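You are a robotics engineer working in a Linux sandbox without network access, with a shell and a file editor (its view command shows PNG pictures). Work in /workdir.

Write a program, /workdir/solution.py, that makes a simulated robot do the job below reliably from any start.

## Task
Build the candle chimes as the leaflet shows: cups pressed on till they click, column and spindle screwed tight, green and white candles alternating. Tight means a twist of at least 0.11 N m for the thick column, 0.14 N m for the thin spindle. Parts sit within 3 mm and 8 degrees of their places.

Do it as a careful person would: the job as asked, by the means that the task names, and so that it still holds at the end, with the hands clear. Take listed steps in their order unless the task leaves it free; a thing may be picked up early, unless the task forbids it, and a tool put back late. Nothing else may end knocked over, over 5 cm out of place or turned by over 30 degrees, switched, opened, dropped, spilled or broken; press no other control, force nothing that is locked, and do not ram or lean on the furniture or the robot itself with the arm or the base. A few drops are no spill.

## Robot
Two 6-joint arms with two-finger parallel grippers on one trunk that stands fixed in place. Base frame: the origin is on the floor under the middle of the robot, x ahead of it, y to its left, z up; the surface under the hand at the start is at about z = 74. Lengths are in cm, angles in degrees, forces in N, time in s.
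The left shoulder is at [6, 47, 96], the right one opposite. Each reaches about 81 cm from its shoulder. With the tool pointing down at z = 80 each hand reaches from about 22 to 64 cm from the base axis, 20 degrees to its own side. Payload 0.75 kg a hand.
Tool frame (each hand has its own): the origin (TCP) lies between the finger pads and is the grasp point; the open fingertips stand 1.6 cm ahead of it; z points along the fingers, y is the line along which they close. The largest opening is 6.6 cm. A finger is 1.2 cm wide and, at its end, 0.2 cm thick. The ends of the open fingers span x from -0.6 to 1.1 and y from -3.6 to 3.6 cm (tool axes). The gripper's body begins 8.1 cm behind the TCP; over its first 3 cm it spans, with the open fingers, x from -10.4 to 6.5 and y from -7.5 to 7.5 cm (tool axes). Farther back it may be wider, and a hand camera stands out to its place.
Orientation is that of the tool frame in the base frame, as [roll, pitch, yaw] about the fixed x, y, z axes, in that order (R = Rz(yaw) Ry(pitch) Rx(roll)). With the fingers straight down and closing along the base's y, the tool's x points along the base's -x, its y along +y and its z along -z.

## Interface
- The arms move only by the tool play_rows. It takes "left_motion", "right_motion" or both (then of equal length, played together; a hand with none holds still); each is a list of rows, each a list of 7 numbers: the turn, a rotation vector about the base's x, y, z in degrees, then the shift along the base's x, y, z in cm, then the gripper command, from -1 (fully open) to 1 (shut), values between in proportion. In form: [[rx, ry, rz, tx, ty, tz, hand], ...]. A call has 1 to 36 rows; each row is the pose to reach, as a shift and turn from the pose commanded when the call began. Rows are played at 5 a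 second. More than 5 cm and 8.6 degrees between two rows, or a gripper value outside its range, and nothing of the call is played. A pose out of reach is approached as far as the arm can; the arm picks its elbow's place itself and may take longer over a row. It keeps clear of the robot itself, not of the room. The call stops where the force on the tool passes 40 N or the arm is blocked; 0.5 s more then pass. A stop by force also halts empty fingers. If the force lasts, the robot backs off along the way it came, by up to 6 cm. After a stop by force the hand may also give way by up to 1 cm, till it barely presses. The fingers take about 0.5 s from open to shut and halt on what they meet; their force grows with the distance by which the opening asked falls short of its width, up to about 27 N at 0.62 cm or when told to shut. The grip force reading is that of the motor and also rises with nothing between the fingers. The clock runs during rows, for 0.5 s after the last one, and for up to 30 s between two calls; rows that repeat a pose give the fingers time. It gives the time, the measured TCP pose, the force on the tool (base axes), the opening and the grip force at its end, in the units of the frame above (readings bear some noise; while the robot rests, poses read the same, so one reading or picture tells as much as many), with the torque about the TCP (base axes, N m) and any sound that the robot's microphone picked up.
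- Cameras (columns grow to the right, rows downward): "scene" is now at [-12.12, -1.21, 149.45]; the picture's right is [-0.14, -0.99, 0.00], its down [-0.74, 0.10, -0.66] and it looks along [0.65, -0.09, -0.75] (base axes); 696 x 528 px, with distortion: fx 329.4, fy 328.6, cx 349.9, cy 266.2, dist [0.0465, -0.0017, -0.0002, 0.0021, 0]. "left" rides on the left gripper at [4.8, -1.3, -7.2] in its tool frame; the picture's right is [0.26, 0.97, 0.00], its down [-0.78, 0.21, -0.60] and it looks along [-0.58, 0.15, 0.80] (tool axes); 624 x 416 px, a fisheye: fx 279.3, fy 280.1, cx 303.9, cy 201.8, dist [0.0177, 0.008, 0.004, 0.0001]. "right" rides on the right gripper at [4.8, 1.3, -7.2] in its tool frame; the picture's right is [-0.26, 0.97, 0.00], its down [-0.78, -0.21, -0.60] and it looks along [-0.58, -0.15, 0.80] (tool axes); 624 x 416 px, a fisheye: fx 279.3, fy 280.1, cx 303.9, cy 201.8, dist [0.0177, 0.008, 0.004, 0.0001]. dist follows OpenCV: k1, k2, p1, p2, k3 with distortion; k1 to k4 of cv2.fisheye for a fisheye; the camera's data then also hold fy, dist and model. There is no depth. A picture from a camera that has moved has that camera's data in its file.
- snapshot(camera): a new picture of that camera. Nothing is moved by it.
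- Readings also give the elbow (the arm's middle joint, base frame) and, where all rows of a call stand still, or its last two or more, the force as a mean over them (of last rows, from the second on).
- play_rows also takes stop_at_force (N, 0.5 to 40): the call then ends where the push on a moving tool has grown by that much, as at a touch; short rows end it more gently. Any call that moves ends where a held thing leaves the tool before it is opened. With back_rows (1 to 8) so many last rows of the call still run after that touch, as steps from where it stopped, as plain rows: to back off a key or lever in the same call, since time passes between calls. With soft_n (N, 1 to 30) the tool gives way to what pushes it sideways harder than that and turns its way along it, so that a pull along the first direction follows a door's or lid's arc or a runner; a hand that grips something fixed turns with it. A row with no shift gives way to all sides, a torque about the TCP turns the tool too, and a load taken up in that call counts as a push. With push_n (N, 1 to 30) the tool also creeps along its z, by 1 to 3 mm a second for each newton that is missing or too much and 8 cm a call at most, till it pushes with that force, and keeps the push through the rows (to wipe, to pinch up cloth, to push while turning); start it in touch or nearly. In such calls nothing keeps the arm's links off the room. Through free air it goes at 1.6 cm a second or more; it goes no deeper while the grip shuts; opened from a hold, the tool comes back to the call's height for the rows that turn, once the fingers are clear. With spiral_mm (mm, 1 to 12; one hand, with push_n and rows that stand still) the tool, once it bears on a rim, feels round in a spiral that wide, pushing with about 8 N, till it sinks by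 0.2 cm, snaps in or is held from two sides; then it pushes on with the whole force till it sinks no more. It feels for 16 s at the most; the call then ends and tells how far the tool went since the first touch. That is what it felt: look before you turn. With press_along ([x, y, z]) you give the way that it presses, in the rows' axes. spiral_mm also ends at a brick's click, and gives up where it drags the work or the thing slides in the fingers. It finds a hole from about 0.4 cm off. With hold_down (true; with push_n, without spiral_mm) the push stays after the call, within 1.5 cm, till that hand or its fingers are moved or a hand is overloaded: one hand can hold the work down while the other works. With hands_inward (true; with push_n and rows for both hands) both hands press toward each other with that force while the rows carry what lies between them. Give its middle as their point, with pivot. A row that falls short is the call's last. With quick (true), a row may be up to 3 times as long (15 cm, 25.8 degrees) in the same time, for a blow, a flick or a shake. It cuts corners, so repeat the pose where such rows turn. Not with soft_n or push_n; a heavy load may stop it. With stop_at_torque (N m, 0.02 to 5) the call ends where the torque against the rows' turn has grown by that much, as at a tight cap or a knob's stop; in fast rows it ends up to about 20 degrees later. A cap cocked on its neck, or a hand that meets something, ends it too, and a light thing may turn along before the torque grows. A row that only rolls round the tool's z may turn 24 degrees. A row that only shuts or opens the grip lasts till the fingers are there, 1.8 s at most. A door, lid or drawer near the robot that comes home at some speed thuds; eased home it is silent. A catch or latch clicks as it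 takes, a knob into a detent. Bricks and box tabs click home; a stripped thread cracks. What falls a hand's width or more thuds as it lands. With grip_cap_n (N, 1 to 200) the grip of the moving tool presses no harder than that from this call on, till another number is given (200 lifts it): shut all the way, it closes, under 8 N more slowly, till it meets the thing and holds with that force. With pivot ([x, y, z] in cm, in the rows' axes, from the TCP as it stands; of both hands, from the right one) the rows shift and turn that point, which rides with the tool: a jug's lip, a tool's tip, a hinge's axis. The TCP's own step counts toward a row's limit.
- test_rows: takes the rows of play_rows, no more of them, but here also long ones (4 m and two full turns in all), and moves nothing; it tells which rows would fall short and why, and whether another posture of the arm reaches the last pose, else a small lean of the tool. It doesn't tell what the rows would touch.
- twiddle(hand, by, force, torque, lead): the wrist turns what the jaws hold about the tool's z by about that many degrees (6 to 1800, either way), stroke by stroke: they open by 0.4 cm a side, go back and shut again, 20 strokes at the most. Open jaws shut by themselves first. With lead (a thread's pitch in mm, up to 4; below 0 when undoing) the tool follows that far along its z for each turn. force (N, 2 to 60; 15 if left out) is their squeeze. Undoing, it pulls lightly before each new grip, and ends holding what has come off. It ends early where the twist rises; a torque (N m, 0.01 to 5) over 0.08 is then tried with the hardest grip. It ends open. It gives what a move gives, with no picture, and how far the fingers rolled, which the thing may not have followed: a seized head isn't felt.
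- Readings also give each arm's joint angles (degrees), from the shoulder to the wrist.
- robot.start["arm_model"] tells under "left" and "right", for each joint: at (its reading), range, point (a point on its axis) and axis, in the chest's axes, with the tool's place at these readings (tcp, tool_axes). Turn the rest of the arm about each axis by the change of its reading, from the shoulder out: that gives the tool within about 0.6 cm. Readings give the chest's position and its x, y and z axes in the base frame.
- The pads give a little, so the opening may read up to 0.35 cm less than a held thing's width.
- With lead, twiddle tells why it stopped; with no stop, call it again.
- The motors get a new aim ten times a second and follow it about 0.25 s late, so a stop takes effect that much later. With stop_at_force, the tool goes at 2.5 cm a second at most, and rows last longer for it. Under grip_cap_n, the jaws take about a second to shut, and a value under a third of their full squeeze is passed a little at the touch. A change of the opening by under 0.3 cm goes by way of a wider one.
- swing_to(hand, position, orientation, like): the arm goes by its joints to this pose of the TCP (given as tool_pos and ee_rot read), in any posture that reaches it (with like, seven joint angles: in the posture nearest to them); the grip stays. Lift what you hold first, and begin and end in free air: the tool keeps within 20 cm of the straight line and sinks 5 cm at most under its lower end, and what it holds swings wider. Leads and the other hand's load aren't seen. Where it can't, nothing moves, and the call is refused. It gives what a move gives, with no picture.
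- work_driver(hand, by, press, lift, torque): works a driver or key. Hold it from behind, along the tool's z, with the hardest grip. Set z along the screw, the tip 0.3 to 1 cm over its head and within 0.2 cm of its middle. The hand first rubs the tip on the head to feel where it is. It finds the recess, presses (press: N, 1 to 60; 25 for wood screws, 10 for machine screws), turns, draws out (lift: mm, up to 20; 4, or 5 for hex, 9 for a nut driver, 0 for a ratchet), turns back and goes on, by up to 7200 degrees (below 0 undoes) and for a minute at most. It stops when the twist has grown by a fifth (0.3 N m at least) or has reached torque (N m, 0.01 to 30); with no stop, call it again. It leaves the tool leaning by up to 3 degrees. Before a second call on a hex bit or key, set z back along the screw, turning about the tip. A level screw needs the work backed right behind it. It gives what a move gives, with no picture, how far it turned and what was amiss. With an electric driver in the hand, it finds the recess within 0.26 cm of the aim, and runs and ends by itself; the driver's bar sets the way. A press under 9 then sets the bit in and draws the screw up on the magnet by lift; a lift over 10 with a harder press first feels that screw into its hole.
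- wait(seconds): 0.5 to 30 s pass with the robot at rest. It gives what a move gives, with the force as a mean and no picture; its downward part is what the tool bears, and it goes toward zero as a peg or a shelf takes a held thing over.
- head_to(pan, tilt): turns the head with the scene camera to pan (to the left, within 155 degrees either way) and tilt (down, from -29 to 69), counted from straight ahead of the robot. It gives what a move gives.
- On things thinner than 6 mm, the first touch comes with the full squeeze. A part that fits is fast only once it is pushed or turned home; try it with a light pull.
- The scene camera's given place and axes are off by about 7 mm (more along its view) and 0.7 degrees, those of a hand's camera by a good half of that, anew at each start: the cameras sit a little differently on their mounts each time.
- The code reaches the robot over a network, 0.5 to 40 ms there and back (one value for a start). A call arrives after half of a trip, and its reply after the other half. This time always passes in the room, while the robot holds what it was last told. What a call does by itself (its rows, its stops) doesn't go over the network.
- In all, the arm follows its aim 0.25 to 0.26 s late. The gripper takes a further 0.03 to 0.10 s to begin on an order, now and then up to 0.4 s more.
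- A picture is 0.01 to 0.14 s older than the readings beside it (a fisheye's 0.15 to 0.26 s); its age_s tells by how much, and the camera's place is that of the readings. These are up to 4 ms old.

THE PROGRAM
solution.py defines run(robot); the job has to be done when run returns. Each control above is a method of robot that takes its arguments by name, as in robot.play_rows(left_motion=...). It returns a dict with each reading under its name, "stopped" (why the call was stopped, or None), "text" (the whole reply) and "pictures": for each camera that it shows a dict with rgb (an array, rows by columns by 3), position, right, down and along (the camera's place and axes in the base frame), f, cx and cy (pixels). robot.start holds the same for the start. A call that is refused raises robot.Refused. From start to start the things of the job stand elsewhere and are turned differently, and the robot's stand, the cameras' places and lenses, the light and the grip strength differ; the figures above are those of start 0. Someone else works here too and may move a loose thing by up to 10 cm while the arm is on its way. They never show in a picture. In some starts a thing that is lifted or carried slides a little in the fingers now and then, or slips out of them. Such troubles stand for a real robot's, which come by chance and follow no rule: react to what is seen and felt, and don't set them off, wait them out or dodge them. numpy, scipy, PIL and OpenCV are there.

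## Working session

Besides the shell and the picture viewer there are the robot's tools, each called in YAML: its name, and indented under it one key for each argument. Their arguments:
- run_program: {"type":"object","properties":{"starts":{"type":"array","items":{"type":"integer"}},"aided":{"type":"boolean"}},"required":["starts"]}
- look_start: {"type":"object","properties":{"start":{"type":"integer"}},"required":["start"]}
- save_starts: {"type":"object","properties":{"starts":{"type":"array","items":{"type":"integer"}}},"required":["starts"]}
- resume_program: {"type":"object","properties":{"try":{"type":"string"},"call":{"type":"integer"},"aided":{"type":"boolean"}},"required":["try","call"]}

Start 0 reads:
time: 0.0
left_tool_pos: [38.48, 16.46, 97.8]
left_ee_rot: [179.6, -0.4, 179.8]
left_force: [0.2, -0.1, -0.4]
left_ft_torque: [-0.02, 0.0, 0.02]
left_opening: 6.59
left_grip_force: 0.1
left_joint angles: [43.3, 18.5, 0.0, 80.8, 0.0, 81.4, 43.1]
left_elbow: [17.01, 36.6, 122.59]
right_tool_pos: [33.97, -9.9, 97.44]
right_ee_rot: [-179.5, -0.4, -179.9]
right_force: [0.6, 0.3, -0.3]
right_ft_torque: [-0.03, 0.07, -0.02]
right_opening: 6.59
right_grip_force: 0.1
right_joint angles: [53.0, 22.5, 0.0, 75.2, 0.0, 83.0, 52.9]
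right_elbow: [16.19, -33.38, 121.39]
chest position: [-0.0, -0.0, 95.99]
chest axes: [[1.0, -0.0002, 0.0], [0.0002, 1.0, 0.0], [0.0, 0.0, 1.0]]
head pan, tilt: [-8.0, 48.6]
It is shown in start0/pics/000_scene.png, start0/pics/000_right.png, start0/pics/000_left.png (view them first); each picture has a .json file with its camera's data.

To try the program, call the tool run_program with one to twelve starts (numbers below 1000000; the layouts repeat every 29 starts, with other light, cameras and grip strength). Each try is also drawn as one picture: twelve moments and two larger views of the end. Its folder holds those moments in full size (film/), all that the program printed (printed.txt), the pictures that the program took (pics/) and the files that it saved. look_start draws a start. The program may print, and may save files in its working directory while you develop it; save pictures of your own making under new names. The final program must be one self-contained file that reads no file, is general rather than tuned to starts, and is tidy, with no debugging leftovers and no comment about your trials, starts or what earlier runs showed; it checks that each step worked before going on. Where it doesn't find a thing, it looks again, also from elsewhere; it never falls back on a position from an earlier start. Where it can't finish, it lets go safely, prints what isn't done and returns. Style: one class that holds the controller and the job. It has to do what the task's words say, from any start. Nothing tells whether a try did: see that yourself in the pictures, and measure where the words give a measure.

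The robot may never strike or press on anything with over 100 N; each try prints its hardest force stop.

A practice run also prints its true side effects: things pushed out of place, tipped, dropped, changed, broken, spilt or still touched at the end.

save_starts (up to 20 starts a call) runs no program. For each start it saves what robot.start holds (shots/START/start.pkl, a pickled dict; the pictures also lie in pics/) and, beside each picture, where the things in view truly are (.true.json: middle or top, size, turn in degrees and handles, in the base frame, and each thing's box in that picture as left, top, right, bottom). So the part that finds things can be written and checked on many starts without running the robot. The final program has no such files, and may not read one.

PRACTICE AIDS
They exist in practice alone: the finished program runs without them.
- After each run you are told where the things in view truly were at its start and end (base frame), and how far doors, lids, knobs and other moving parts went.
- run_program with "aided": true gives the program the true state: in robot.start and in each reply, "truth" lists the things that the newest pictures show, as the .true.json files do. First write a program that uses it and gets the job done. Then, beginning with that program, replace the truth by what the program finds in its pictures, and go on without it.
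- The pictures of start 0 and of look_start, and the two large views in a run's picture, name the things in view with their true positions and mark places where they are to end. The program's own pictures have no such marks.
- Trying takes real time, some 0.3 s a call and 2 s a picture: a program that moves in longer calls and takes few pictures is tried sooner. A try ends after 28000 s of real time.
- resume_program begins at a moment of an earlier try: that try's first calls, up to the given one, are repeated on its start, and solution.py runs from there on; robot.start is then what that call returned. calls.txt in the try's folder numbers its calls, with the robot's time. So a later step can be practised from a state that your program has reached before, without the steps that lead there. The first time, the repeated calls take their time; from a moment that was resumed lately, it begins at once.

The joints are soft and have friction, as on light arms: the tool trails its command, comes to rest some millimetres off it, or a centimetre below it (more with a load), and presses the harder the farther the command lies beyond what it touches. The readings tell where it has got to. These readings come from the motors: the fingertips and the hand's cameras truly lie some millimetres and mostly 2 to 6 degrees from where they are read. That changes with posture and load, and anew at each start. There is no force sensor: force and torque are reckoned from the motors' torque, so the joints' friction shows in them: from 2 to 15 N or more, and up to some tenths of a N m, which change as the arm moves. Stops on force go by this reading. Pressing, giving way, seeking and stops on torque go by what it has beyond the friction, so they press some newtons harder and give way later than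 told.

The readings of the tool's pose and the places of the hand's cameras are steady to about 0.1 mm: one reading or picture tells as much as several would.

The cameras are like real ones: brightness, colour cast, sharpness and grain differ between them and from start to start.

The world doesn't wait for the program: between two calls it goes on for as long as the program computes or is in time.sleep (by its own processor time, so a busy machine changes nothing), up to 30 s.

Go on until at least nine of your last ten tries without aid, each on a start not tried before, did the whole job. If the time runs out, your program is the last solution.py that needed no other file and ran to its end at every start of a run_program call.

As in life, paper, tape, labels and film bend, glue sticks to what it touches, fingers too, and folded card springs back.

```bash
cd /workdir; ls -laR . | head -50; cat start0/pics/*.json; nproc; free -g; python3 -c "import cv2, scipy, numpy; print(cv2.__version__, scipy.__version__, numpy.__version__)"
```

```text
.:
total 16
drwxr-xr-x  4 agent agent 4096 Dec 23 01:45 .
drwxr-xr-x 22 root  root  4096 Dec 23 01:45 ..
drwxr-xr-x  2 agent agent 4096 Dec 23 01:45 pics
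drwxr-xr-x  3 agent agent 4096 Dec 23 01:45 start0

./pics:
total 8
drwxr-xr-x 2 agent agent 4096 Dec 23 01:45 .
drwxr-xr-x 4 agent agent 4096 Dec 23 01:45 ..

./start0:
total 12
drwxr-xr-x 3 agent agent 4096 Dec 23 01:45 .
drwxr-xr-x 4 agent agent 4096 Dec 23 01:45 ..
drwxr-xr-x 2 agent agent 4096 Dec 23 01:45 pics

./start0/pics:
total 1136
drwxr-xr-x 2 agent agent   4096 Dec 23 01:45 .
drwxr-xr-x 3 agent agent   4096 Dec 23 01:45 ..
-rw-r--r-- 1 agent agent    266 Jan  1  1970 000_left.json
-rw-r--r-- 1 agent agent 316070 Jan  1  1970 000_left.png
-rw-r--r-- 1 agent agent    271 Jan  1  1970 000_right.json
-rw-r--r-- 1 agent agent 355926 Jan  1  1970 000_right.png
-rw-r--r-- 1 agent agent    276 Jan  1  1970 000_scene.json
-rw-r--r-- 1 agent agent 464755 Jan  1  1970 000_scene.png
{"position": [33.6, 15.1, 105.03], "right": [-0.2522, 0.9676, 0.0083], "down": [0.7804, 0.1983, 0.593], "along": [0.5722, 0.1561, -0.8052], "f": 279.3, "cx": 303.9, "cy": 201.8, "fy": 280.1, "dist": [0.0177, 0.008, 0.004, 0.0001], "model": "fisheye", "age_s": 0.184}{"position": [29.12, -8.55, 104.69], "right": [0.2555, 0.9667, -0.0113], "down": [0.7798, -0.1993, 0.5935], "along": [0.5714, -0.1605, -0.8048], "f": 279.3, "cx": 303.9, "cy": 201.8, "fy": 280.1, "dist": [0.0177, 0.008, 0.004, 0.0001], "model": "fisheye", "age_s": 0.173}{"position": [-12.12, -1.21, 149.45], "right": [-0.1391, -0.9903, 0.0], "down": [-0.7429, 0.1043, -0.6612], "along": [0.6548, -0.092, -0.7502], "f": 329.4, "cx": 349.9, "cy": 266.2, "fy": 328.6, "dist": [0.0465, -0.0017, -0.0002, 0.0021, 0], "model": "radial", "age_s": 0.031}2
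               total        used        free      shared  buff/cache   available
Mem:               3           0           3           0           0           3
Swap:              0           0           0
4.12.0 1.16.1 2.3.5
```

View /workdir/start0/pics/000_scene.png

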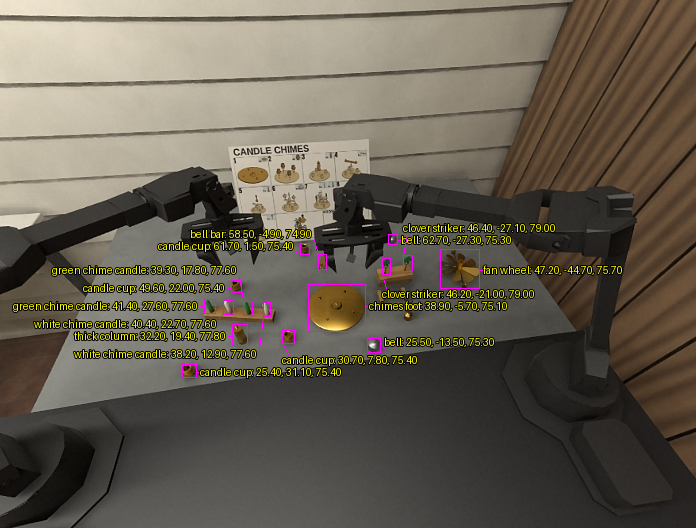

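View /workdir/start0/pics/000_right.png

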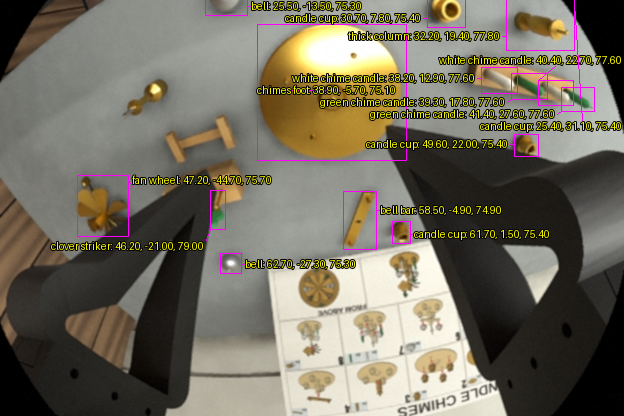

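View /workdir/start0/pics/000_left.png

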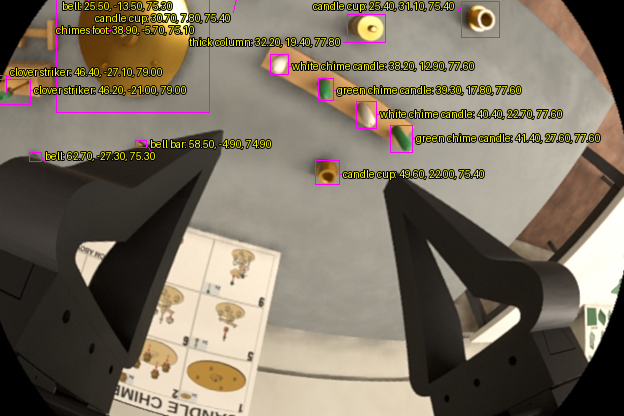

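save_starts:
  starts: [0,1,2,3,4,5,6,7,8,9,10,11,12,13,14]

```text
shots/0: start.pkl, pics/000_scene.true.json, pics/000_right.true.json, pics/000_left.true.json
shots/1: start.pkl, pics/000_scene.true.json, pics/000_right.true.json, pics/000_left.true.json
shots/2: start.pkl, pics/000_scene.true.json, pics/000_right.true.json, pics/000_left.true.json
shots/3: start.pkl, pics/000_scene.true.json, pics/000_right.true.json, pics/000_left.true.json
shots/4: start.pkl, pics/000_scene.true.json, pics/000_right.true.json, pics/000_left.true.json
shots/5: start.pkl, pics/000_scene.true.json, pics/000_right.true.json, pics/000_left.true.json
shots/6: start.pkl, pics/000_scene.true.json, pics/000_right.true.json, pics/000_left.true.json
shots/7: start.pkl, pics/000_scene.true.json, pics/000_right.true.json, pics/000_left.true.json
shots/8: start.pkl, pics/000_scene.true.json, pics/000_right.true.json, pics/000_left.true.json
shots/9: start.pkl, pics/000_scene.true.json, pics/000_right.true.json, pics/000_left.true.json
shots/10: start.pkl, pics/000_scene.true.json, pics/000_right.true.json, pics/000_left.true.json
shots/11: start.pkl, pics/000_scene.true.json, pics/000_right.true.json, pics/000_left.true.json
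shots/12: start.pkl, pics/000_scene.true.json, pics/000_right.true.json, pics/000_left.true.json
shots/13: start.pkl, pics/000_scene.true.json, pics/000_right.true.json, pics/000_left.true.json
shots/14: start.pkl, pics/000_scene.true.json, pics/000_right.true.json, pics/000_left.true.json
```

save_starts:
  starts: [15,16,17,18,19,20,21,22,23,24,25,26,27,28]

```text
shots/15: start.pkl, pics/000_scene.true.json, pics/000_right.true.json, pics/000_left.true.json
shots/16: start.pkl, pics/000_scene.true.json, pics/000_right.true.json, pics/000_left.true.json
shots/17: start.pkl, pics/000_scene.true.json, pics/000_right.true.json, pics/000_left.true.json
shots/18: start.pkl, pics/000_scene.true.json, pics/000_right.true.json, pics/000_left.true.json
shots/19: start.pkl, pics/000_scene.true.json, pics/000_right.true.json, pics/000_left.true.json
shots/20: start.pkl, pics/000_scene.true.json, pics/000_right.true.json, pics/000_left.true.json
shots/21: start.pkl, pics/000_scene.true.json, pics/000_right.true.json, pics/000_left.true.json
shots/22: start.pkl, pics/000_scene.true.json, pics/000_right.true.json, pics/000_left.true.json
shots/23: start.pkl, pics/000_scene.true.json, pics/000_right.true.json, pics/000_left.true.json
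shots/24: start.pkl, pics/000_scene.true.json, pics/000_right.true.json, pics/000_left.true.json
shots/25: start.pkl, pics/000_scene.true.json, pics/000_right.true.json, pics/000_left.true.json
shots/26: start.pkl, pics/000_scene.true.json, pics/000_right.true.json, pics/000_left.true.json
shots/27: start.pkl, pics/000_scene.true.json, pics/000_right.true.json, pics/000_left.true.json
shots/28: start.pkl, pics/000_scene.true.json, pics/000_right.true.json, pics/000_left.true.json
```

```bash
cd /workdir; python3 -c "
import pickle, json
s=pickle.load(open('shots/0/start.pkl','rb'))
for k,v in s.items():
    if k=='pictures':
        for c,p in v.items(): print(c,{a:(b if a!='rgb' else (b.shape,b.dtype)) for a,b in p.items()})
    elif k!='text': print(k,':',v)
d=json.load(open('shots/0/pics/000_scene.true.json'))
print(type(d))
for x in (d if isinstance(d,list) else d.items()): print(x)
"; ls shots/0/pics
```

```text
stopped : None
time : 0.0
left_tool_pos : [38.48, 16.46, 97.8]
left_ee_rot : [179.6, -0.4, 179.8]
left_force : [0.2, -0.1, -0.4]
left_ft_torque : [-0.02, 0.0, 0.02]
left_opening : 6.59
left_grip_force : 0.1
left_joint angles : [43.3, 18.5, 0.0, 80.8, 0.0, 81.4, 43.1]
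left_elbow : [17.01, 36.6, 122.59]
right_tool_pos : [33.97, -9.9, 97.44]
right_ee_rot : [-179.5, -0.4, -179.9]
right_force : [0.6, 0.3, -0.3]
right_ft_torque : [-0.03, 0.07, -0.02]
right_opening : 6.59
right_grip_force : 0.1
right_joint angles : [53.0, 22.5, 0.0, 75.2, 0.0, 83.0, 52.9]
right_elbow : [16.19, -33.38, 121.39]
chest position : [-0.0, -0.0, 95.99]
chest axes : [[1.0, -0.0002, 0.0], [0.0002, 1.0, 0.0], [0.0, 0.0, 1.0]]
head pan, tilt : [-8.0, 48.6]
scene {'position': array([-12.12,  -1.21, 149.45]), 'right': array([-0.1391, -0.9903,  0.    ]), 'down': array([-0.7429,  0.1043, -0.6612]), 'along': array([ 0.6548, -0.092 , -0.7502]), 'f': 329.4, 'cx': 349.9, 'cy': 266.2, 'fy': 328.6, 'dist': array([ 0.0465, -0.0017, -0.0002,  0.0021,  0.    ]), 'model': 'radial', 'age_s': 0.031, 'rgb': ((528, 696, 3), dtype('uint8'))}
right {'position': array([ 29.12,  -8.55, 104.69]), 'right': array([ 0.2555,  0.9667, -0.0113]), 'down': array([ 0.7798, -0.1993,  0.5935]), 'along': array([ 0.5714, -0.1605, -0.8048]), 'f': 279.3, 'cx': 303.9, 'cy': 201.8, 'fy': 280.1, 'dist': array([0.0177, 0.008 , 0.004 , 0.0001]), 'model': 'fisheye', 'age_s': 0.173, 'rgb': ((416, 624, 3), dtype('uint8'))}
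left {'position': array([ 33.6 ,  15.1 , 105.03]), 'right': array([-0.2522,  0.9676,  0.0083]), 'down': array([0.7804, 0.1983, 0.593 ]), 'along': array([ 0.5722,  0.1561, -0.8052]), 'f': 279.3, 'cx': 303.9, 'cy': 201.8, 'fy': 280.1, 'dist': array([0.0177, 0.008 , 0.004 , 0.0001]), 'model': 'fisheye', 'age_s': 0.184, 'rgb': ((416, 624, 3), dtype('uint8'))}
arm_model : {'left': {'at': [43.27, 18.47, 0.0, 80.76, -0.04, 81.36, 43.06], 'range': [[-175.0, 175.0], [-104.0, 70.0], [0.0, 0.0], [2.0, 178.0], [-175.0, 175.0], [-105.0, 126.0], [-175.0, 175.0]], 'point': [[6.0, 47.0, -4.81], [6.0, 47.0, 0.0], [6.0, 47.0, 0.0], [17.03, 36.62, 26.57], [31.41, 23.09, 23.36], [38.6, 16.32, 21.76], [38.52, 16.4, 11.28]], 'axis': [[0.0, 0.0, -1.0], [0.6854, 0.7282, 0.0], [0.0, 0.0, 0.0], [0.6854, 0.7282, 0.0], [-0.7188, 0.6765, 0.1604], [0.6855, 0.7281, 0.0006], [0.007, -0.0075, 0.9999]], 'slides': [False, False, False, False, False, False, False], 'tcp': [38.46, 16.47, 1.78], 'tool_axes': [[-1.0, 0.0029, 0.0063], [0.003, 1.0, 0.0075], [-0.0062, 0.0075, -1.0]]}, 'right': {'at': [52.98, 22.52, 0.0, 75.21, 0.03, 82.95, 52.86], 'range': [[-175.0, 175.0], [-104.0, 70.0], [0.0, 0.0], [2.0, 178.0], [-175.0, 175.0], [-105.0, 126.0], [-175.0, 175.0]], 'point': [[6.0, -47.0, -4.8], [6.0, -47.0, 0.0], [6.0, -47.0, 0.0], [16.23, -33.43, 25.43], [28.16, -17.61, 22.74], [34.13, -9.7, 21.4], [34.05, -9.79, 10.93]], 'axis': [[0.0, 0.0, 1.0], [-0.7984, 0.6021, 0.0], [0.0, 0.0, 0.0], [-0.7984, 0.6021, 0.0], [0.5966, 0.7912, -0.1344], [-0.7984, 0.6021, 0.0005], [-0.0075, -0.0091, -0.9999]], 'slides': [False, False, False, False, False, False, False], 'tcp': [33.99, -9.88, 1.43], 'tool_axes': [[-1.0, -0.0012, 0.0067], [-0.0013, 1.0, -0.0091], [-0.0067, -0.0091, -0.9999]]}}
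<class 'dict'>
('time_s', 0.0)
('things', [{'name': 'chimes foot', 'centre': [38.9, -5.7, 75.1], 'size': [16.0, 16.0, 2.2], 'yaw': -80.0, 'tilt': 0, 'foot_top_z': [74.0, 76.2], 'box': [308, 284, 365, 331]}, {'name': 'green chime candle', 'centre': [41.4, 27.6, 77.6], 'size': [1.2, 1.2, 6.2], 'yaw': -103.0, 'tilt': 0, 'foot_top_z': [74.5, 80.7], 'box': [204, 299, 215, 313]}, {'name': 'white chime candle', 'centre': [40.4, 22.7, 77.6], 'size': [1.2, 1.2, 6.2], 'yaw': -103.0, 'tilt': 0, 'foot_top_z': [74.5, 80.7], 'box': [223, 300, 233, 314]}, {'name': 'green chime candle', 'centre': [39.3, 17.8, 77.6], 'size': [1.2, 1.2, 6.2], 'yaw': -103.0, 'tilt': 0, 'foot_top_z': [74.5, 80.7], 'box': [243, 301, 252, 315]}, {'name': 'white chime candle', 'centre': [38.2, 12.9, 77.6], 'size': [1.2, 1.2, 6.2], 'yaw': -103.0, 'tilt': 0, 'foot_top_z': [74.5, 80.7], 'box': [263, 302, 270, 316]}, {'name': 'bell bar', 'centre': [58.5, -4.9, 74.9], 'size': [10.8, 1.8, 1.8], 'yaw': -23.0, 'tilt': 0, 'foot_top_z': [74.0, 75.8], 'box': [318, 254, 326, 269]}, {'name': 'bell', 'centre': [25.5, -13.5, 75.3], 'size': [3.4, 3.4, 2.7], 'yaw': -169.0, 'tilt': 0, 'foot_top_z': [74.0, 76.7], 'box': [367, 338, 380, 352]}, {'name': 'bell', 'centre': [62.7, -27.3, 75.3], 'size': [3.4, 3.4, 2.7], 'yaw': -63.0, 'tilt': 0, 'foot_top_z': [74.0, 76.7], 'box': [388, 234, 397, 244]}, {'name': 'fan wheel', 'centre': [47.2, -44.7, 75.7], 'size': [15.2, 11.3, 3.4], 'yaw': 172.0, 'tilt': 0, 'foot_top_z': [74.0, 77.4], 'box': [440, 249, 479, 288]}, {'name': 'clover striker', 'centre': [46.2, -21.0, 79.0], 'size': [2.5, 1.2, 9.1], 'yaw': -87.0, 'tilt': 1, 'foot_top_z': [74.5, 83.6], 'box': [382, 258, 390, 274]}, {'name': 'clover striker', 'centre': [46.4, -27.1, 79.0], 'size': [2.5, 1.2, 9.1], 'yaw': -87.0, 'tilt': 1, 'foot_top_z':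 [74.5, 83.6], 'box': [403, 255, 412, 271]}, {'name': 'candle cup', 'centre': [61.7, 1.5, 75.4], 'size': [2.9, 2.9, 2.8], 'yaw': 8.0, 'tilt': 0, 'foot_top_z': [74.0, 76.8], 'box': [300, 243, 309, 254]}, {'name': 'candle cup', 'centre': [25.4, 31.1, 75.4], 'size': [2.9, 2.9, 2.8], 'yaw': 167.0, 'tilt': 0, 'foot_top_z': [74.0, 76.8], 'box': [182, 364, 196, 377]}, {'name': 'candle cup', 'centre': [30.7, 7.8, 75.4], 'size': [2.9, 2.9, 2.8], 'yaw': -4.0, 'tilt': 0, 'foot_top_z': [74.0, 76.8], 'box': [282, 330, 294, 343]}, {'name': 'candle cup', 'centre': [49.6, 22.0, 75.4], 'size': [2.9, 2.9, 2.8], 'yaw': 1.0, 'tilt': 0, 'foot_top_z': [74.0, 76.8], 'box': [231, 280, 241, 292]}, {'name': 'thick column', 'centre': [32.2, 19.4, 77.8], 'size': [2.3, 2.3, 7.6], 'yaw': -47.0, 'tilt': 0, 'foot_top_z': [74.0, 81.6], 'box': [232, 324, 247, 345]}])
000_left.json
000_left.png
000_left.true.json
000_right.json
000_right.png
000_right.true.json
000_scene.json
000_scene.png
000_scene.true.json
```

```bash
cd /workdir; python3 -c "
import pickle, json, numpy as np, collections
names=collections.defaultdict(list)
for i in range(29):
    s=pickle.load(open(f'shots/{i}/start.pkl','rb'))
    seen={}
    for c in ['scene','left','right']:
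        d=json.load(open(f'shots/{i}/pics/000_{c}.true.json'))
        assert set(d)=={'time_s','things'}, d.keys()
        for t in d['things']:
            seen[(t['name'],tuple(t['centre']))]=t
    for t in seen.values(): names[t['name']].append((i,t))
    f=[t for t in seen.values() if t['name']=='chimes foot'][0]
    print(i,f['centre'],f['size'],f['yaw'],f['foot_top_z'],s['head pan, tilt'],s['pictures']['scene']['position'], s['chest position'], dict(collections.Counter(k[0] for k in seen if k[0] not in ('chimes foot','green chime candle','white chime candle','candle cup','bell'))))
for n,l in names.items():
    c=np.array([t['centre'] for i,t in l]); sz=np.array([t['size'] for i,t in l])
    print(n,len(l),c.min(0),c.max(0),sz.min(0),sz.max(0),set(t['tilt'] for i,t in l), set(k for i,t in l for k in t)-{'name','centre','size','yaw','tilt','foot_top_z','box'})
"
python3 -c "
from PIL import Image
im=Image.new('RGB',(1500,1200))
for k,i in enumerate([1,2,3,4,5,6]):
    a=Image.open(f'/workdir/shots/{i}/pics/000_scene.png').crop((100,130,600,396)).resize((750,400),Image.LANCZOS)
    im.paste(a,((k%2)*750,(k//2)*400))
im.save('/workdir/m.png')
"
```

```text
0 [38.9, -5.7, 75.1] [16.0, 16.0, 2.2] -80.0 [74.0, 76.2] [-8.0, 48.6] [-12.12  -1.21 149.45] [-0.0, -0.0, 95.99] {'bell bar': 1, 'fan wheel': 1, 'clover striker': 2, 'thick column': 1}
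1 [43.2, -11.2, 75.1] [16.0, 16.0, 2.2] 100.0 [74.0, 76.2] [-14.5, 46.5] [-12.4   -2.14 150.1 ] [0.01, -0.02, 95.99] {'bell bar': 1, 'fan wheel': 1, 'clover striker': 2, 'thick column': 1}
2 [38.1, -11.7, 75.1] [16.0, 16.0, 2.2] 110.0 [74.0, 76.2] [-16.3, 59.6] [-13.87  -1.99 148.3 ] [-0.0, -0.0, 95.99] {'bell bar': 1, 'fan wheel': 1, 'clover striker': 2, 'thick column': 1}
3 [48.6, -13.2, 75.1] [16.0, 16.0, 2.2] 98.0 [74.0, 76.2] [-9.9, 54.3] [-13.06  -1.33 148.99] [0.02, -0.01, 96.01] {'bell bar': 1, 'fan wheel': 1, 'clover striker': 2, 'thick column': 1}
4 [40.5, -6.4, 75.1] [16.0, 16.0, 2.2] -117.0 [74.0, 76.2] [-14.0, 62.7] [-14.18  -1.62 147.92] [0.01, 0.0, 95.98] {'bell bar': 1, 'fan wheel': 1, 'clover striker': 2, 'thick column': 1}
5 [56.6, -8.0, 75.1] [16.0, 16.0, 2.2] 6.0 [74.0, 76.2] [-6.7, 51.6] [-12.7   -0.93 149.35] [-0.0, -0.01, 96.02] {'bell bar': 1, 'fan wheel': 1, 'clover striker': 2, 'thick column': 1}
6 [41.1, -3.5, 75.1] [16.0, 16.0, 2.2] -180.0 [74.0, 76.2] [-0.7, 51.7] [-1.2650e+01 -1.0000e-01  1.4935e+02] [-0.0, 0.01, 96.01] {'bell bar': 1, 'fan wheel': 1, 'clover striker': 2, 'thick column': 1}
7 [37.2, 5.0, 75.1] [16.0, 16.0, 2.2] -83.0 [74.0, 76.2] [-5.0, 47.8] [-12.28  -0.73 149.91] [-0.0, 0.03, 96.01] {'bell bar': 1, 'fan wheel': 1, 'clover striker': 2, 'thick column': 1}
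8 [43.6, -18.9, 75.1] [16.0, 16.0, 2.2] -2.0 [74.0, 76.2] [-10.2, 58.7] [-13.58  -1.28 148.42] [0.01, -0.01, 96.0] {'bell bar': 1, 'fan wheel': 1, 'clover striker': 2, 'thick column': 1}
9 [46.4, -7.4, 75.1] [16.0, 16.0, 2.2] 83.0 [74.0, 76.2] [-7.9, 43.7] [-11.96  -1.2  150.52] [0.01, 0.01, 96.02] {'bell bar': 1, 'fan wheel': 1, 'clover striker': 2, 'thick column': 1}
10 [45.7, -8.5, 75.1] [16.0, 16.0, 2.2] -146.0 [74.0, 76.2] [-19.6, 58.0] [-13.8   -2.46 148.5 ] [0.01, 0.01, 95.99] {'bell bar': 1, 'fan wheel': 1, 'clover striker': 2, 'thick column': 1}
11 [45.1, -4.7, 75.1] [16.0, 16.0, 2.2] -81.0 [74.0, 76.2] [-14.0, 57.6] [-13.55  -1.78 148.55] [0.0, -0.0, 95.99] {'bell bar': 1, 'fan wheel': 1, 'clover striker': 2, 'thick column': 1}
12 [49.3, -10.8, 75.1] [16.0, 16.0, 2.2] -78.0 [74.0, 76.2] [-11.5, 56.0] [-13.29  -1.51 148.77] [-0.0, 0.01, 96.0] {'bell bar': 1, 'fan wheel': 1, 'clover striker': 2, 'thick column': 1}
13 [54.2, -5.2, 75.1] [16.0, 16.0, 2.2] 17.0 [74.0, 76.2] [-4.8, 43.0] [-11.85  -0.74 150.63] [0.0, 0.01, 96.0] {'bell bar': 1, 'fan wheel': 1, 'clover striker': 2, 'thick column': 1}
14 [45.1, -2.2, 75.1] [16.0, 16.0, 2.2] -164.0 [74.0, 76.2] [8.8, 46.9] [-12.26   1.3  150.04] [-0.01, -0.0, 96.0] {'bell bar': 1, 'fan wheel': 1, 'clover striker': 2, 'thick column': 1}
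15 [50.7, -1.3, 75.1] [16.0, 16.0, 2.2] -18.0 [74.0, 76.2] [-6.7, 59.7] [-13.64  -0.84 148.29] [-0.01, -0.01, 96.0] {'bell bar': 1, 'fan wheel': 1, 'clover striker': 2, 'thick column': 1}
16 [37.7, -7.5, 75.1] [16.0, 16.0, 2.2] 170.0 [74.0, 76.2] [5.8, 49.5] [-12.46   0.85 149.66] [0.01, 0.01, 96.0] {'bell bar': 1, 'fan wheel': 1, 'clover striker': 2, 'thick column': 1}
17 [43.4, -4.6, 75.1] [16.0, 16.0, 2.2] -98.0 [74.0, 76.2] [-2.4, 54.7] [-12.99  -0.32 148.93] [0.0, 0.01, 96.03] {'bell bar': 1, 'fan wheel': 1, 'clover striker': 2, 'thick column': 1}
18 [33.2, -5.0, 75.1] [16.0, 16.0, 2.2] -56.0 [74.0, 76.2] [-1.1, 48.5] [-12.33  -0.17 149.81] [-0.01, -0.0, 96.0] {'bell bar': 1, 'fan wheel': 1, 'clover striker': 2, 'thick column': 1}
19 [57.3, -4.1, 75.1] [16.0, 16.0, 2.2] -87.0 [74.0, 76.2] [-2.7, 40.8] [-11.65  -0.43 150.98] [0.01, 0.0, 96.0] {'bell bar': 1, 'fan wheel': 1, 'clover striker': 2, 'thick column': 1}
20 [45.6, 7.4, 75.1] [16.0, 16.0, 2.2] -79.0 [74.0, 76.2] [-3.7, 46.9] [-12.18  -0.55 150.04] [0.0, -0.01, 96.01] {'bell bar': 1, 'fan wheel': 1, 'clover striker': 2, 'thick column': 1}
21 [44.0, -17.6, 75.1] [16.0, 16.0, 2.2] 62.0 [74.0, 76.2] [-19.3, 50.4] [-12.98  -2.7  149.53] [-0.0, 0.02, 96.0] {'bell bar': 1, 'fan wheel': 1, 'clover striker': 2, 'thick column': 1}
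22 [48.2, -11.4, 75.1] [16.0, 16.0, 2.2] -167.0 [74.0, 76.2] [-14.4, 55.9] [-13.37  -1.88 148.78] [0.01, 0.02, 95.99] {'bell bar': 1, 'fan wheel': 1, 'clover striker': 2, 'thick column': 1}
23 [25.4, 19.8, 75.1] [16.0, 16.0, 2.2] -27.0 [74.0, 76.2] [4.9, 67.5] [-14.65   0.51 147.39] [-0.01, 0.01, 95.99] {'bell bar': 1, 'fan wheel': 1, 'clover striker': 2, 'thick column': 1}
24 [52.1, 3.0, 75.1] [16.0, 16.0, 2.2] 167.0 [74.0, 76.2] [-10.1, 42.1] [-11.88  -1.57 150.77] [-0.02, 0.01, 96.0] {'bell bar': 1, 'fan wheel': 1, 'clover striker': 2, 'thick column': 1}
25 [57.4, -3.3, 75.1] [16.0, 16.0, 2.2] -26.0 [74.0, 76.2] [-3.6, 52.3] [-12.73  -0.5  149.26] [-0.01, -0.0, 96.0] {'bell bar': 1, 'fan wheel': 1, 'clover striker': 2, 'thick column': 1}
26 [52.5, 3.8, 75.1] [16.0, 16.0, 2.2] -175.0 [74.0, 76.2] [-8.5, 60.2] [-13.73  -1.04 148.23] [0.0, 0.02, 95.99] {'bell bar': 1, 'fan wheel': 1, 'clover striker': 2, 'thick column': 1}
27 [55.1, 3.7, 75.1] [16.0, 16.0, 2.2] 149.0 [74.0, 76.2] [5.0, 60.8] [-13.75   0.6  148.15] [0.01, 0.01, 96.0] {'bell bar': 1, 'fan wheel': 1, 'clover striker': 2, 'thick column': 1}
28 [25.8, -4.9, 75.1] [16.0, 16.0, 2.2] 35.0 [74.0, 76.2] [-1.8, 60.2] [-13.66  -0.22 148.22] [0.0, 0.01, 96.0] {'bell bar': 1, 'fan wheel': 1, 'clover striker': 2, 'thick column': 1}
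chimes foot 29 [ 25.4 -18.9  75.1] [57.4 19.8 75.1] [16.  16.   2.2] [16.  16.   2.2] {0} set()
green chime candle 58 [37.4  1.7 77.6] [67.8 42.1 77.6] [1.2 1.2 6.2] [1.2 1.2 6.2] {0} set()
white chime candle 58 [35.8 -3.3 77.6] [65.4 37.2 77.6] [1.2 1.2 6.2] [1.2 1.2 6.2] {0} set()
bell bar 29 [ 22.1 -53.8  74.9] [66.4  5.7 76.1] [10.8  1.8  1.8] [10.8  1.8  1.8] {0, 7, 9, 12, 13, 18} set()
bell 58 [ 22.3 -56.6  75.3] [62.7  5.9 75.3] [3.4 3.4 2.7] [3.4 3.4 2.7] {0} set()
fan wheel 29 [ 27.4 -62.6  75.7] [ 64.6 -31.3  75.7] [15.2 11.3  3.4] [15.2 11.3  3.4] {0} set()
clover striker 58 [ 45.4 -40.3  79. ] [63.6 -5.2 79. ] [2.5 1.2 9.1] [2.5 1.2 9.1] {1} set()
candle cup 116 [ 21.2 -31.   75.4] [74.5 46.9 75.4] [2.9 2.9 2.8] [2.9 2.9 2.8] {0} set()
thick column 29 [21.9 -2.2 77.8] [62.  44.1 77.8] [2.3 2.3 7.6] [2.3 2.3 7.6] {0} set()
```

View /workdir/m.png

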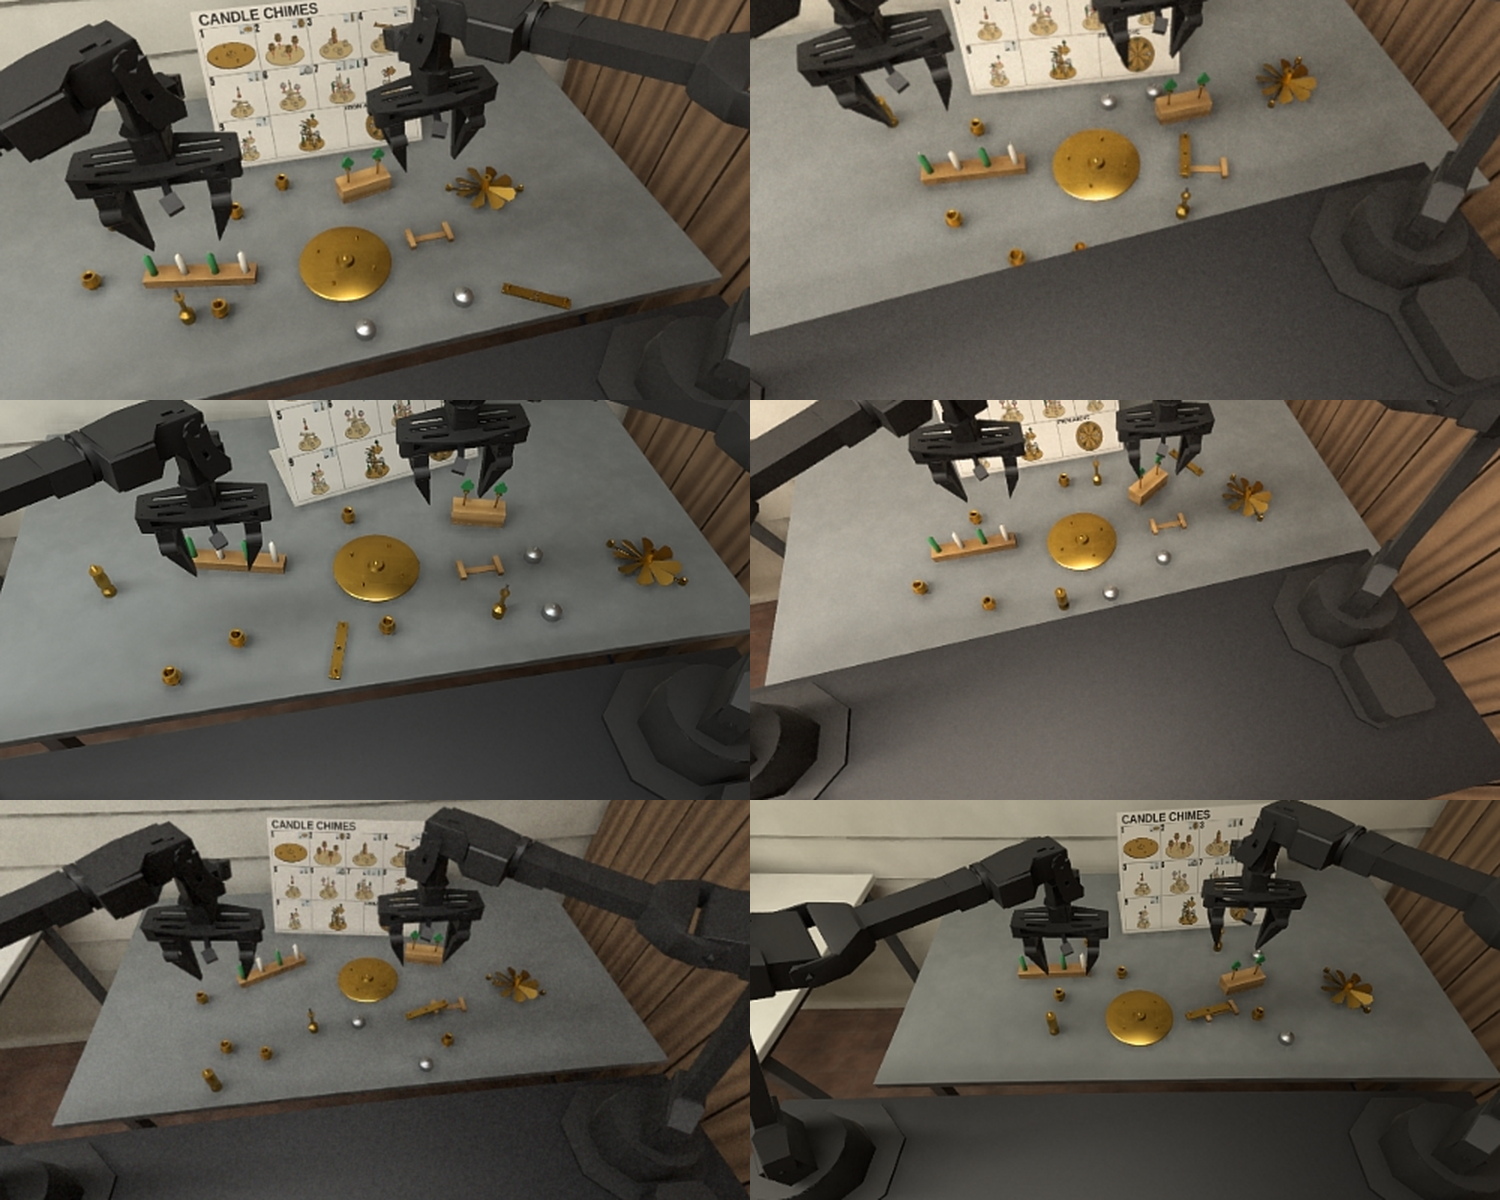

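```bash
mkdir -p /workdir/dev; cd /workdir; cat > dev/cam.py <<'EOF'
import numpy as np, cv2, pickle, json
def K(p): return np.array([[p['f'],0,p['cx']],[0,p['fy'],p['cy']],[0,0,1.]])
def Rc(p): return np.array([p['right'],p['down'],p['along']],float).T
def rays(p,uv):
    uv=np.array(uv,float).reshape(-1,1,2)
    if p['model']=='fisheye': n=cv2.fisheye.undistortPoints(uv,K(p),np.array(p['dist'],float))
    else: n=cv2.undistortPoints(uv,K(p),np.array(p['dist'],float))
    n=n.reshape(-1,2); d=np.c_[n,np.ones(len(n))]@Rc(p).T
    return d/np.linalg.norm(d,axis=1)[:,None]
def onz(p,uv,z):
    d=rays(p,uv); o=np.array(p['position']); return o+d*((z-o[2])/d[:,2])[:,None]
def proj(p,X):
    X=(np.array(X,float).reshape(-1,3)-p['position'])@Rc(p)
    if p['model']=='fisheye':
        r=np.hypot(X[:,0],X[:,1]); t=np.arctan2(r,X[:,2]); k=p['dist']
        td=t*(1+k[0]*t**2+k[1]*t**4+k[2]*t**6+k[3]*t**8)/np.maximum(r,1e-9)
        return np.c_[p['f']*X[:,0]*td+p['cx'],p['fy']*X[:,1]*td+p['cy']]
    return cv2.projectPoints(X,np.zeros(3),np.zeros(3),K(p),np.array(p['dist'],float))[0].reshape(-1,2)
def tri(obs):
    A=np.zeros((3,3));b=np.zeros(3)
    for p,uv in obs:
        d=rays(p,uv)[0];M=np.eye(3)-np.outer(d,d);A+=M;b+=M@np.array(p['position'])
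    return np.linalg.solve(A,b)
EOF
python3 -c "
import sys; sys.path.insert(0,'dev')
from cam import *
s=pickle.load(open('shots/0/start.pkl','rb')); P=s['pictures']
print(onz(P['right'],[(267,249),(150,94),(200,138)],74), onz(P['left'],[(280,252)],74))
print(s['text'][:300])
d=rays(P['scene'],[(229,146),(368,139)]); print(d)
for x in (76,80,84,88): print(P['scene']['position']+d*((x+12.12)/d[:,0])[:,None])
"
```

```text
[[ 58.44045772 -22.72613116  74.        ]
 [ 30.74488091 -28.53649378  74.        ]
 [ 38.26085971 -24.63612307  74.        ]] [[66.29120154 19.91001682 74.        ]]
time: 0.0
left_tool_pos: [38.48, 16.46, 97.8]
left_ee_rot: [179.6, -0.4, 179.8]
left_force: [0.2, -0.1, -0.4]
left_ft_torque: [-0.02, 0.0, 0.02]
left_opening: 6.59
left_grip_force: 0.1
left_joint angles: [43.3, 18.5, 0.0, 80.8, 0.0, 81.4, 43.1]
left_elbow: [17.01, 36.6, 122.59]
right_tool_pos: [33.9
[[ 0.86678365  0.20500177 -0.45459914]
 [ 0.86952384 -0.17319829 -0.46252636]]
[[ 76.          19.63113588 103.23399648]
 [ 76.         -18.76240376 102.57627318]]
[[ 80.          20.57717019 101.13612977]
 [ 80.         -19.55915382 100.44855068]]
[[ 84.          21.52320451  99.03826307]
 [ 84.         -20.35590388  98.32082817]]
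[[ 88.          22.46923882  96.94039636]
 [ 88.         -21.15265394  96.19310566]]
```

```bash
cd /workdir; cat > solution.py <<'EOF'
import numpy as np, pickle, os, sys, time
from scipy.spatial.transform import Rotation as Rot
def R_of(e): return Rot.from_euler('xyz',e,degrees=True).as_matrix()
def rv(v): return Rot.from_rotvec(v,degrees=True).as_matrix()
DOWN=np.diag([-1.,1,-1])
class C:
    def __init__(s,robot):
        s.r=robot; s.last=robot.start
        s.cmd={h:(np.array(s.last[h+'_tool_pos']),R_of(s.last[h+'_ee_rot'])) for h in ('left','right')}
        s.g={'left':-1,'right':-1}
    def move(s,h,p,R,**kw):
        p0,R0=s.cmd[h]; d=np.array(p)-p0; w=Rot.from_matrix(R@R0.T).as_rotvec(degrees=True)
        n=int(max(1,np.ceil(np.linalg.norm(d)/3),np.ceil(np.linalg.norm(w)/8)))
        rows=[list(w*(i+1)/n)+list(d*(i+1)/n)+[s.g[h]] for i in range(n)]
        t=time.time()
        s.last=s.r.play_rows(**{h+'_motion':rows},**kw); s.cmd[h]=(np.array(p,float),R)
        print(h,p,s.last[h+'_tool_pos'],s.last[h+'_ee_rot'],s.last[h+'_force'],s.last['stopped'],list(s.last['pictures']),time.time()-t)
def run(robot):
    print(os.getcwd(),os.listdir('.'),os.path.exists('/workdir/dev/cam.py'),os.cpu_count())
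    c=C(robot)
    c.move('left',[30,45,100],DOWN)
    print(c.last['text'])
    print(c.last.keys())
    c.move('right',[30,-45,100],DOWN)
    t=time.time(); r=robot.snapshot(camera='scene'); print(time.time()-t, r.keys(), r['text'])
    F=rv([0,0,15])@rv([0,-30,0])@DOWN
    for y,z,x in [(-9,91,64),(-9,80,60),(8,80,60),(8,91,64)]:
        if y==-9 and z==91: c.move('right',[50,-9,100],F)
        c.move('right',[x,y,z+2],F)
        t=time.time(); r=robot.snapshot(camera='right'); print(time.time()-t)
EOF
```

```text
(no output)
```

run_program:
  starts: [0]
  aided: true

```text
start 0: the program ran to its end; ended at 15 s after 12 calls; force stops 0; side effects: none; picture: runs/003_start0/film.png
truly, at the start (base frame, cm): chimes foot middle [38.9, -5.7, 75.1], turned -80.0 degrees; green chime candle middle [41.4, 27.6, 77.6], turned -103.0 degrees; white chime candle middle [40.4, 22.7, 77.6], turned -103.0 degrees; green chime candle middle [39.3, 17.8, 77.6], turned -103.0 degrees; white chime candle middle [38.2, 12.9, 77.6], turned -103.0 degrees; bell bar middle [58.5, -4.9, 74.9], turned -23.0 degrees; bell middle [25.5, -13.5, 75.3], turned -169.0 degrees; bell middle [62.7, -27.3, 75.3], turned -63.0 degrees; fan wheel middle [47.2, -44.7, 75.7], turned 172.0 degrees; clover striker middle [46.2, -21.0, 79.0], turned -87.0 degrees; clover striker middle [46.4, -27.1, 79.0], turned -87.0 degrees; candle cup middle [61.7, 1.5, 75.4], turned 8.0 degrees; candle cup middle [25.4, 31.1, 75.4], turned 167.0 degrees; candle cup middle [30.7, 7.8, 75.4], turned -4.0 degrees; candle cup middle [49.6, 22.0, 75.4], turned 1.0 degrees; thick column middle [32.2, 19.4, 77.8], turned -47.0 degrees
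truly, at the end (base frame, cm): chimes foot middle [38.9, -5.7, 75.1], turned -80.0 degrees; green chime candle middle [41.4, 27.6, 77.6], turned -103.0 degrees; white chime candle middle [40.4, 22.7, 77.6], turned -103.0 degrees; green chime candle middle [39.3, 17.8, 77.6], turned -103.0 degrees; white chime candle middle [38.2, 12.9, 77.6], turned -103.0 degrees; bell bar middle [58.5, -4.9, 74.9], turned -23.0 degrees; bell middle [25.5, -13.5, 75.3], turned -169.0 degrees; bell middle [62.7, -27.3, 75.3], turned -63.0 degrees; fan wheel middle [47.2, -44.7, 75.7], turned 172.0 degrees; clover striker middle [46.2, -21.0, 79.0], turned -87.0 degrees; clover striker middle [46.4, -27.1, 79.0], turned -87.0 degrees; candle cup middle [61.7, 1.5, 75.4], turned 8.0 degrees; candle cup middle [25.4, 31.1, 75.4], turned 167.0 degrees; candle cup middle [30.7, 7.8, 75.4], turned -4.0 degrees; candle cup middle [49.6, 22.0, 75.4], turned 1.0 degrees; thick column middle [32.2, 19.4, 77.8], turned -47.0 degrees
/workdir/runs/003_start0 ['.link', 'solution.py', 'printed.txt', 'pics'] True 2
left [30, 45, 100] [30.23, 44.99, 100.43] [-179.5, 0.2, 180.0] [10.3, -0.8, 1.1] None [] 1.6096155643463135
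time: 2.6
left_tool_pos: [30.23, 44.99, 100.43]
left_ee_rot: [-179.5, 0.2, 180.0]
left_force: [10.3, -0.8, 1.1]
left_ft_torque: [0.0, -0.35, -0.01]
left_opening: 6.59
left_grip_force: 0.1
left_joint angles: [4.3, -21.0, 0.0, 122.0, 0.5, 78.8, 4.2]
left_elbow: [0.79, 47.41, 126.11]
right_tool_pos: [33.98, -9.9, 97.46]
right_ee_rot: [-179.4, -0.4, -179.9]
right_force: [-2.6, -4.0, -2.6]
right_ft_torque: [0.21, -0.18, 0.02]
right_opening: 6.59
right_grip_force: 0.2
right_joint angles: [53.0, 22.5, 0.0, 75.1, 0.0, 83.1, 52.9]
right_elbow: [16.19, -33.38, 121.39]
left joints allow a turn about the tool's z of: [170.0, -170.0]
chest position: [-0.0, -0.0, 95.99]
chest axes: [[1.0, 0.0, 0.0], [0.0, 1.0, 0.0], [0.0, 0.0, 1.0]]
head pan, tilt: [-8.0, 48.6]
dict_keys(['stopped', 'text', 'time', 'left_tool_pos', 'left_ee_rot', 'left_force', 'left_ft_torque', 'left_opening', 'left_grip_force', 'left_joint angles', 'left_elbow', 'right_tool_pos', 'right_ee_rot', 'right_force', 'right_ft_torque', 'right_opening', 'right_grip_force', 'right_joint angles', 'right_elbow', "left joints allow a turn about the tool's z of", 'chest position', 'chest axes', 'head pan, tilt', 'truth', 'pictures'])
right [30, -45, 100] [30.03, -44.6, 100.42] [179.3, -0.5, -179.9] [9.8, 1.6, 2.2] None [] 1.6754233837127686
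1.5822420120239258 dict_keys(['stopped', 'text', 'taken', 'truth', 'pictures']) taken
right [50, -9, 100] [50.04, -9.24, 100.01] [179.2, 29.8, -165.0] [-9.8, -11.0, -4.8] None [] 1.8412516117095947
right [64, -9, 93] [62.13, -8.82, 92.78] [179.8, 28.9, -164.9] [-4.0, -2.3, 0.6] None [] 0.8863775730133057
1.6258106231689453
right [60, -9, 82] [58.4, -9.33, 83.01] [179.1, 30.2, -165.1] [-1.5, -1.5, 3.6] None [] 1.2928483486175537
1.155470609664917
right [60, 8, 82] [58.28, -2.05, 81.65] [-179.8, 29.1, -164.7] [4.4, 5.3, -0.4] None [] 0.742286205291748
1.1857287883758545
right [64, 8, 93] [58.18, -2.05, 80.9] [-179.6, 28.4, -164.4] [4.6, 4.3, -5.4] None [] 0.7496681213378906
1.1010994911193848
```

```bash
cd /workdir; ls runs/003_start0 runs/003_start0/pics runs/003_start0/film; cat runs/003_start0/calls.txt | cut -c1-200 | head -5; python3 -c "
from PIL import Image
import glob
fs=sorted(glob.glob('runs/003_start0/pics/*right.png'))[1:]
im=Image.new('RGB',(1872,1248))
for k,f in enumerate(fs):
    a=Image.open(f).rotate(180).resize((936,624),Image.LANCZOS)
    im.paste(a,((k%2)*936,(k//2)*624))
im.save('m.png')
"
```

```text
runs/003_start0:
calls.txt
film
film.png
pics
printed.txt
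solution.py

runs/003_start0/film:
00_0s.png
01_0s.png
02_6s.png
03_6s.png
04_6s.png
05_6s.png
06_6s.png
07_11s.png
08_11s.png
09_11s.png
10_15s.png
11_15s.png

runs/003_start0/pics:
000_left.json
000_left.png
000_right.json
000_right.png
000_scene.json
000_scene.png
004_scene.json
004_scene.png
008_right.json
008_right.png
010_right.json
010_right.png
012_right.json
012_right.png
014_right.json
014_right.png
1 2.6 s play_rows
2 5.5 s play_rows
3 5.6 s snapshot
4 8.9 s play_rows
5 10.7 s play_rows
```

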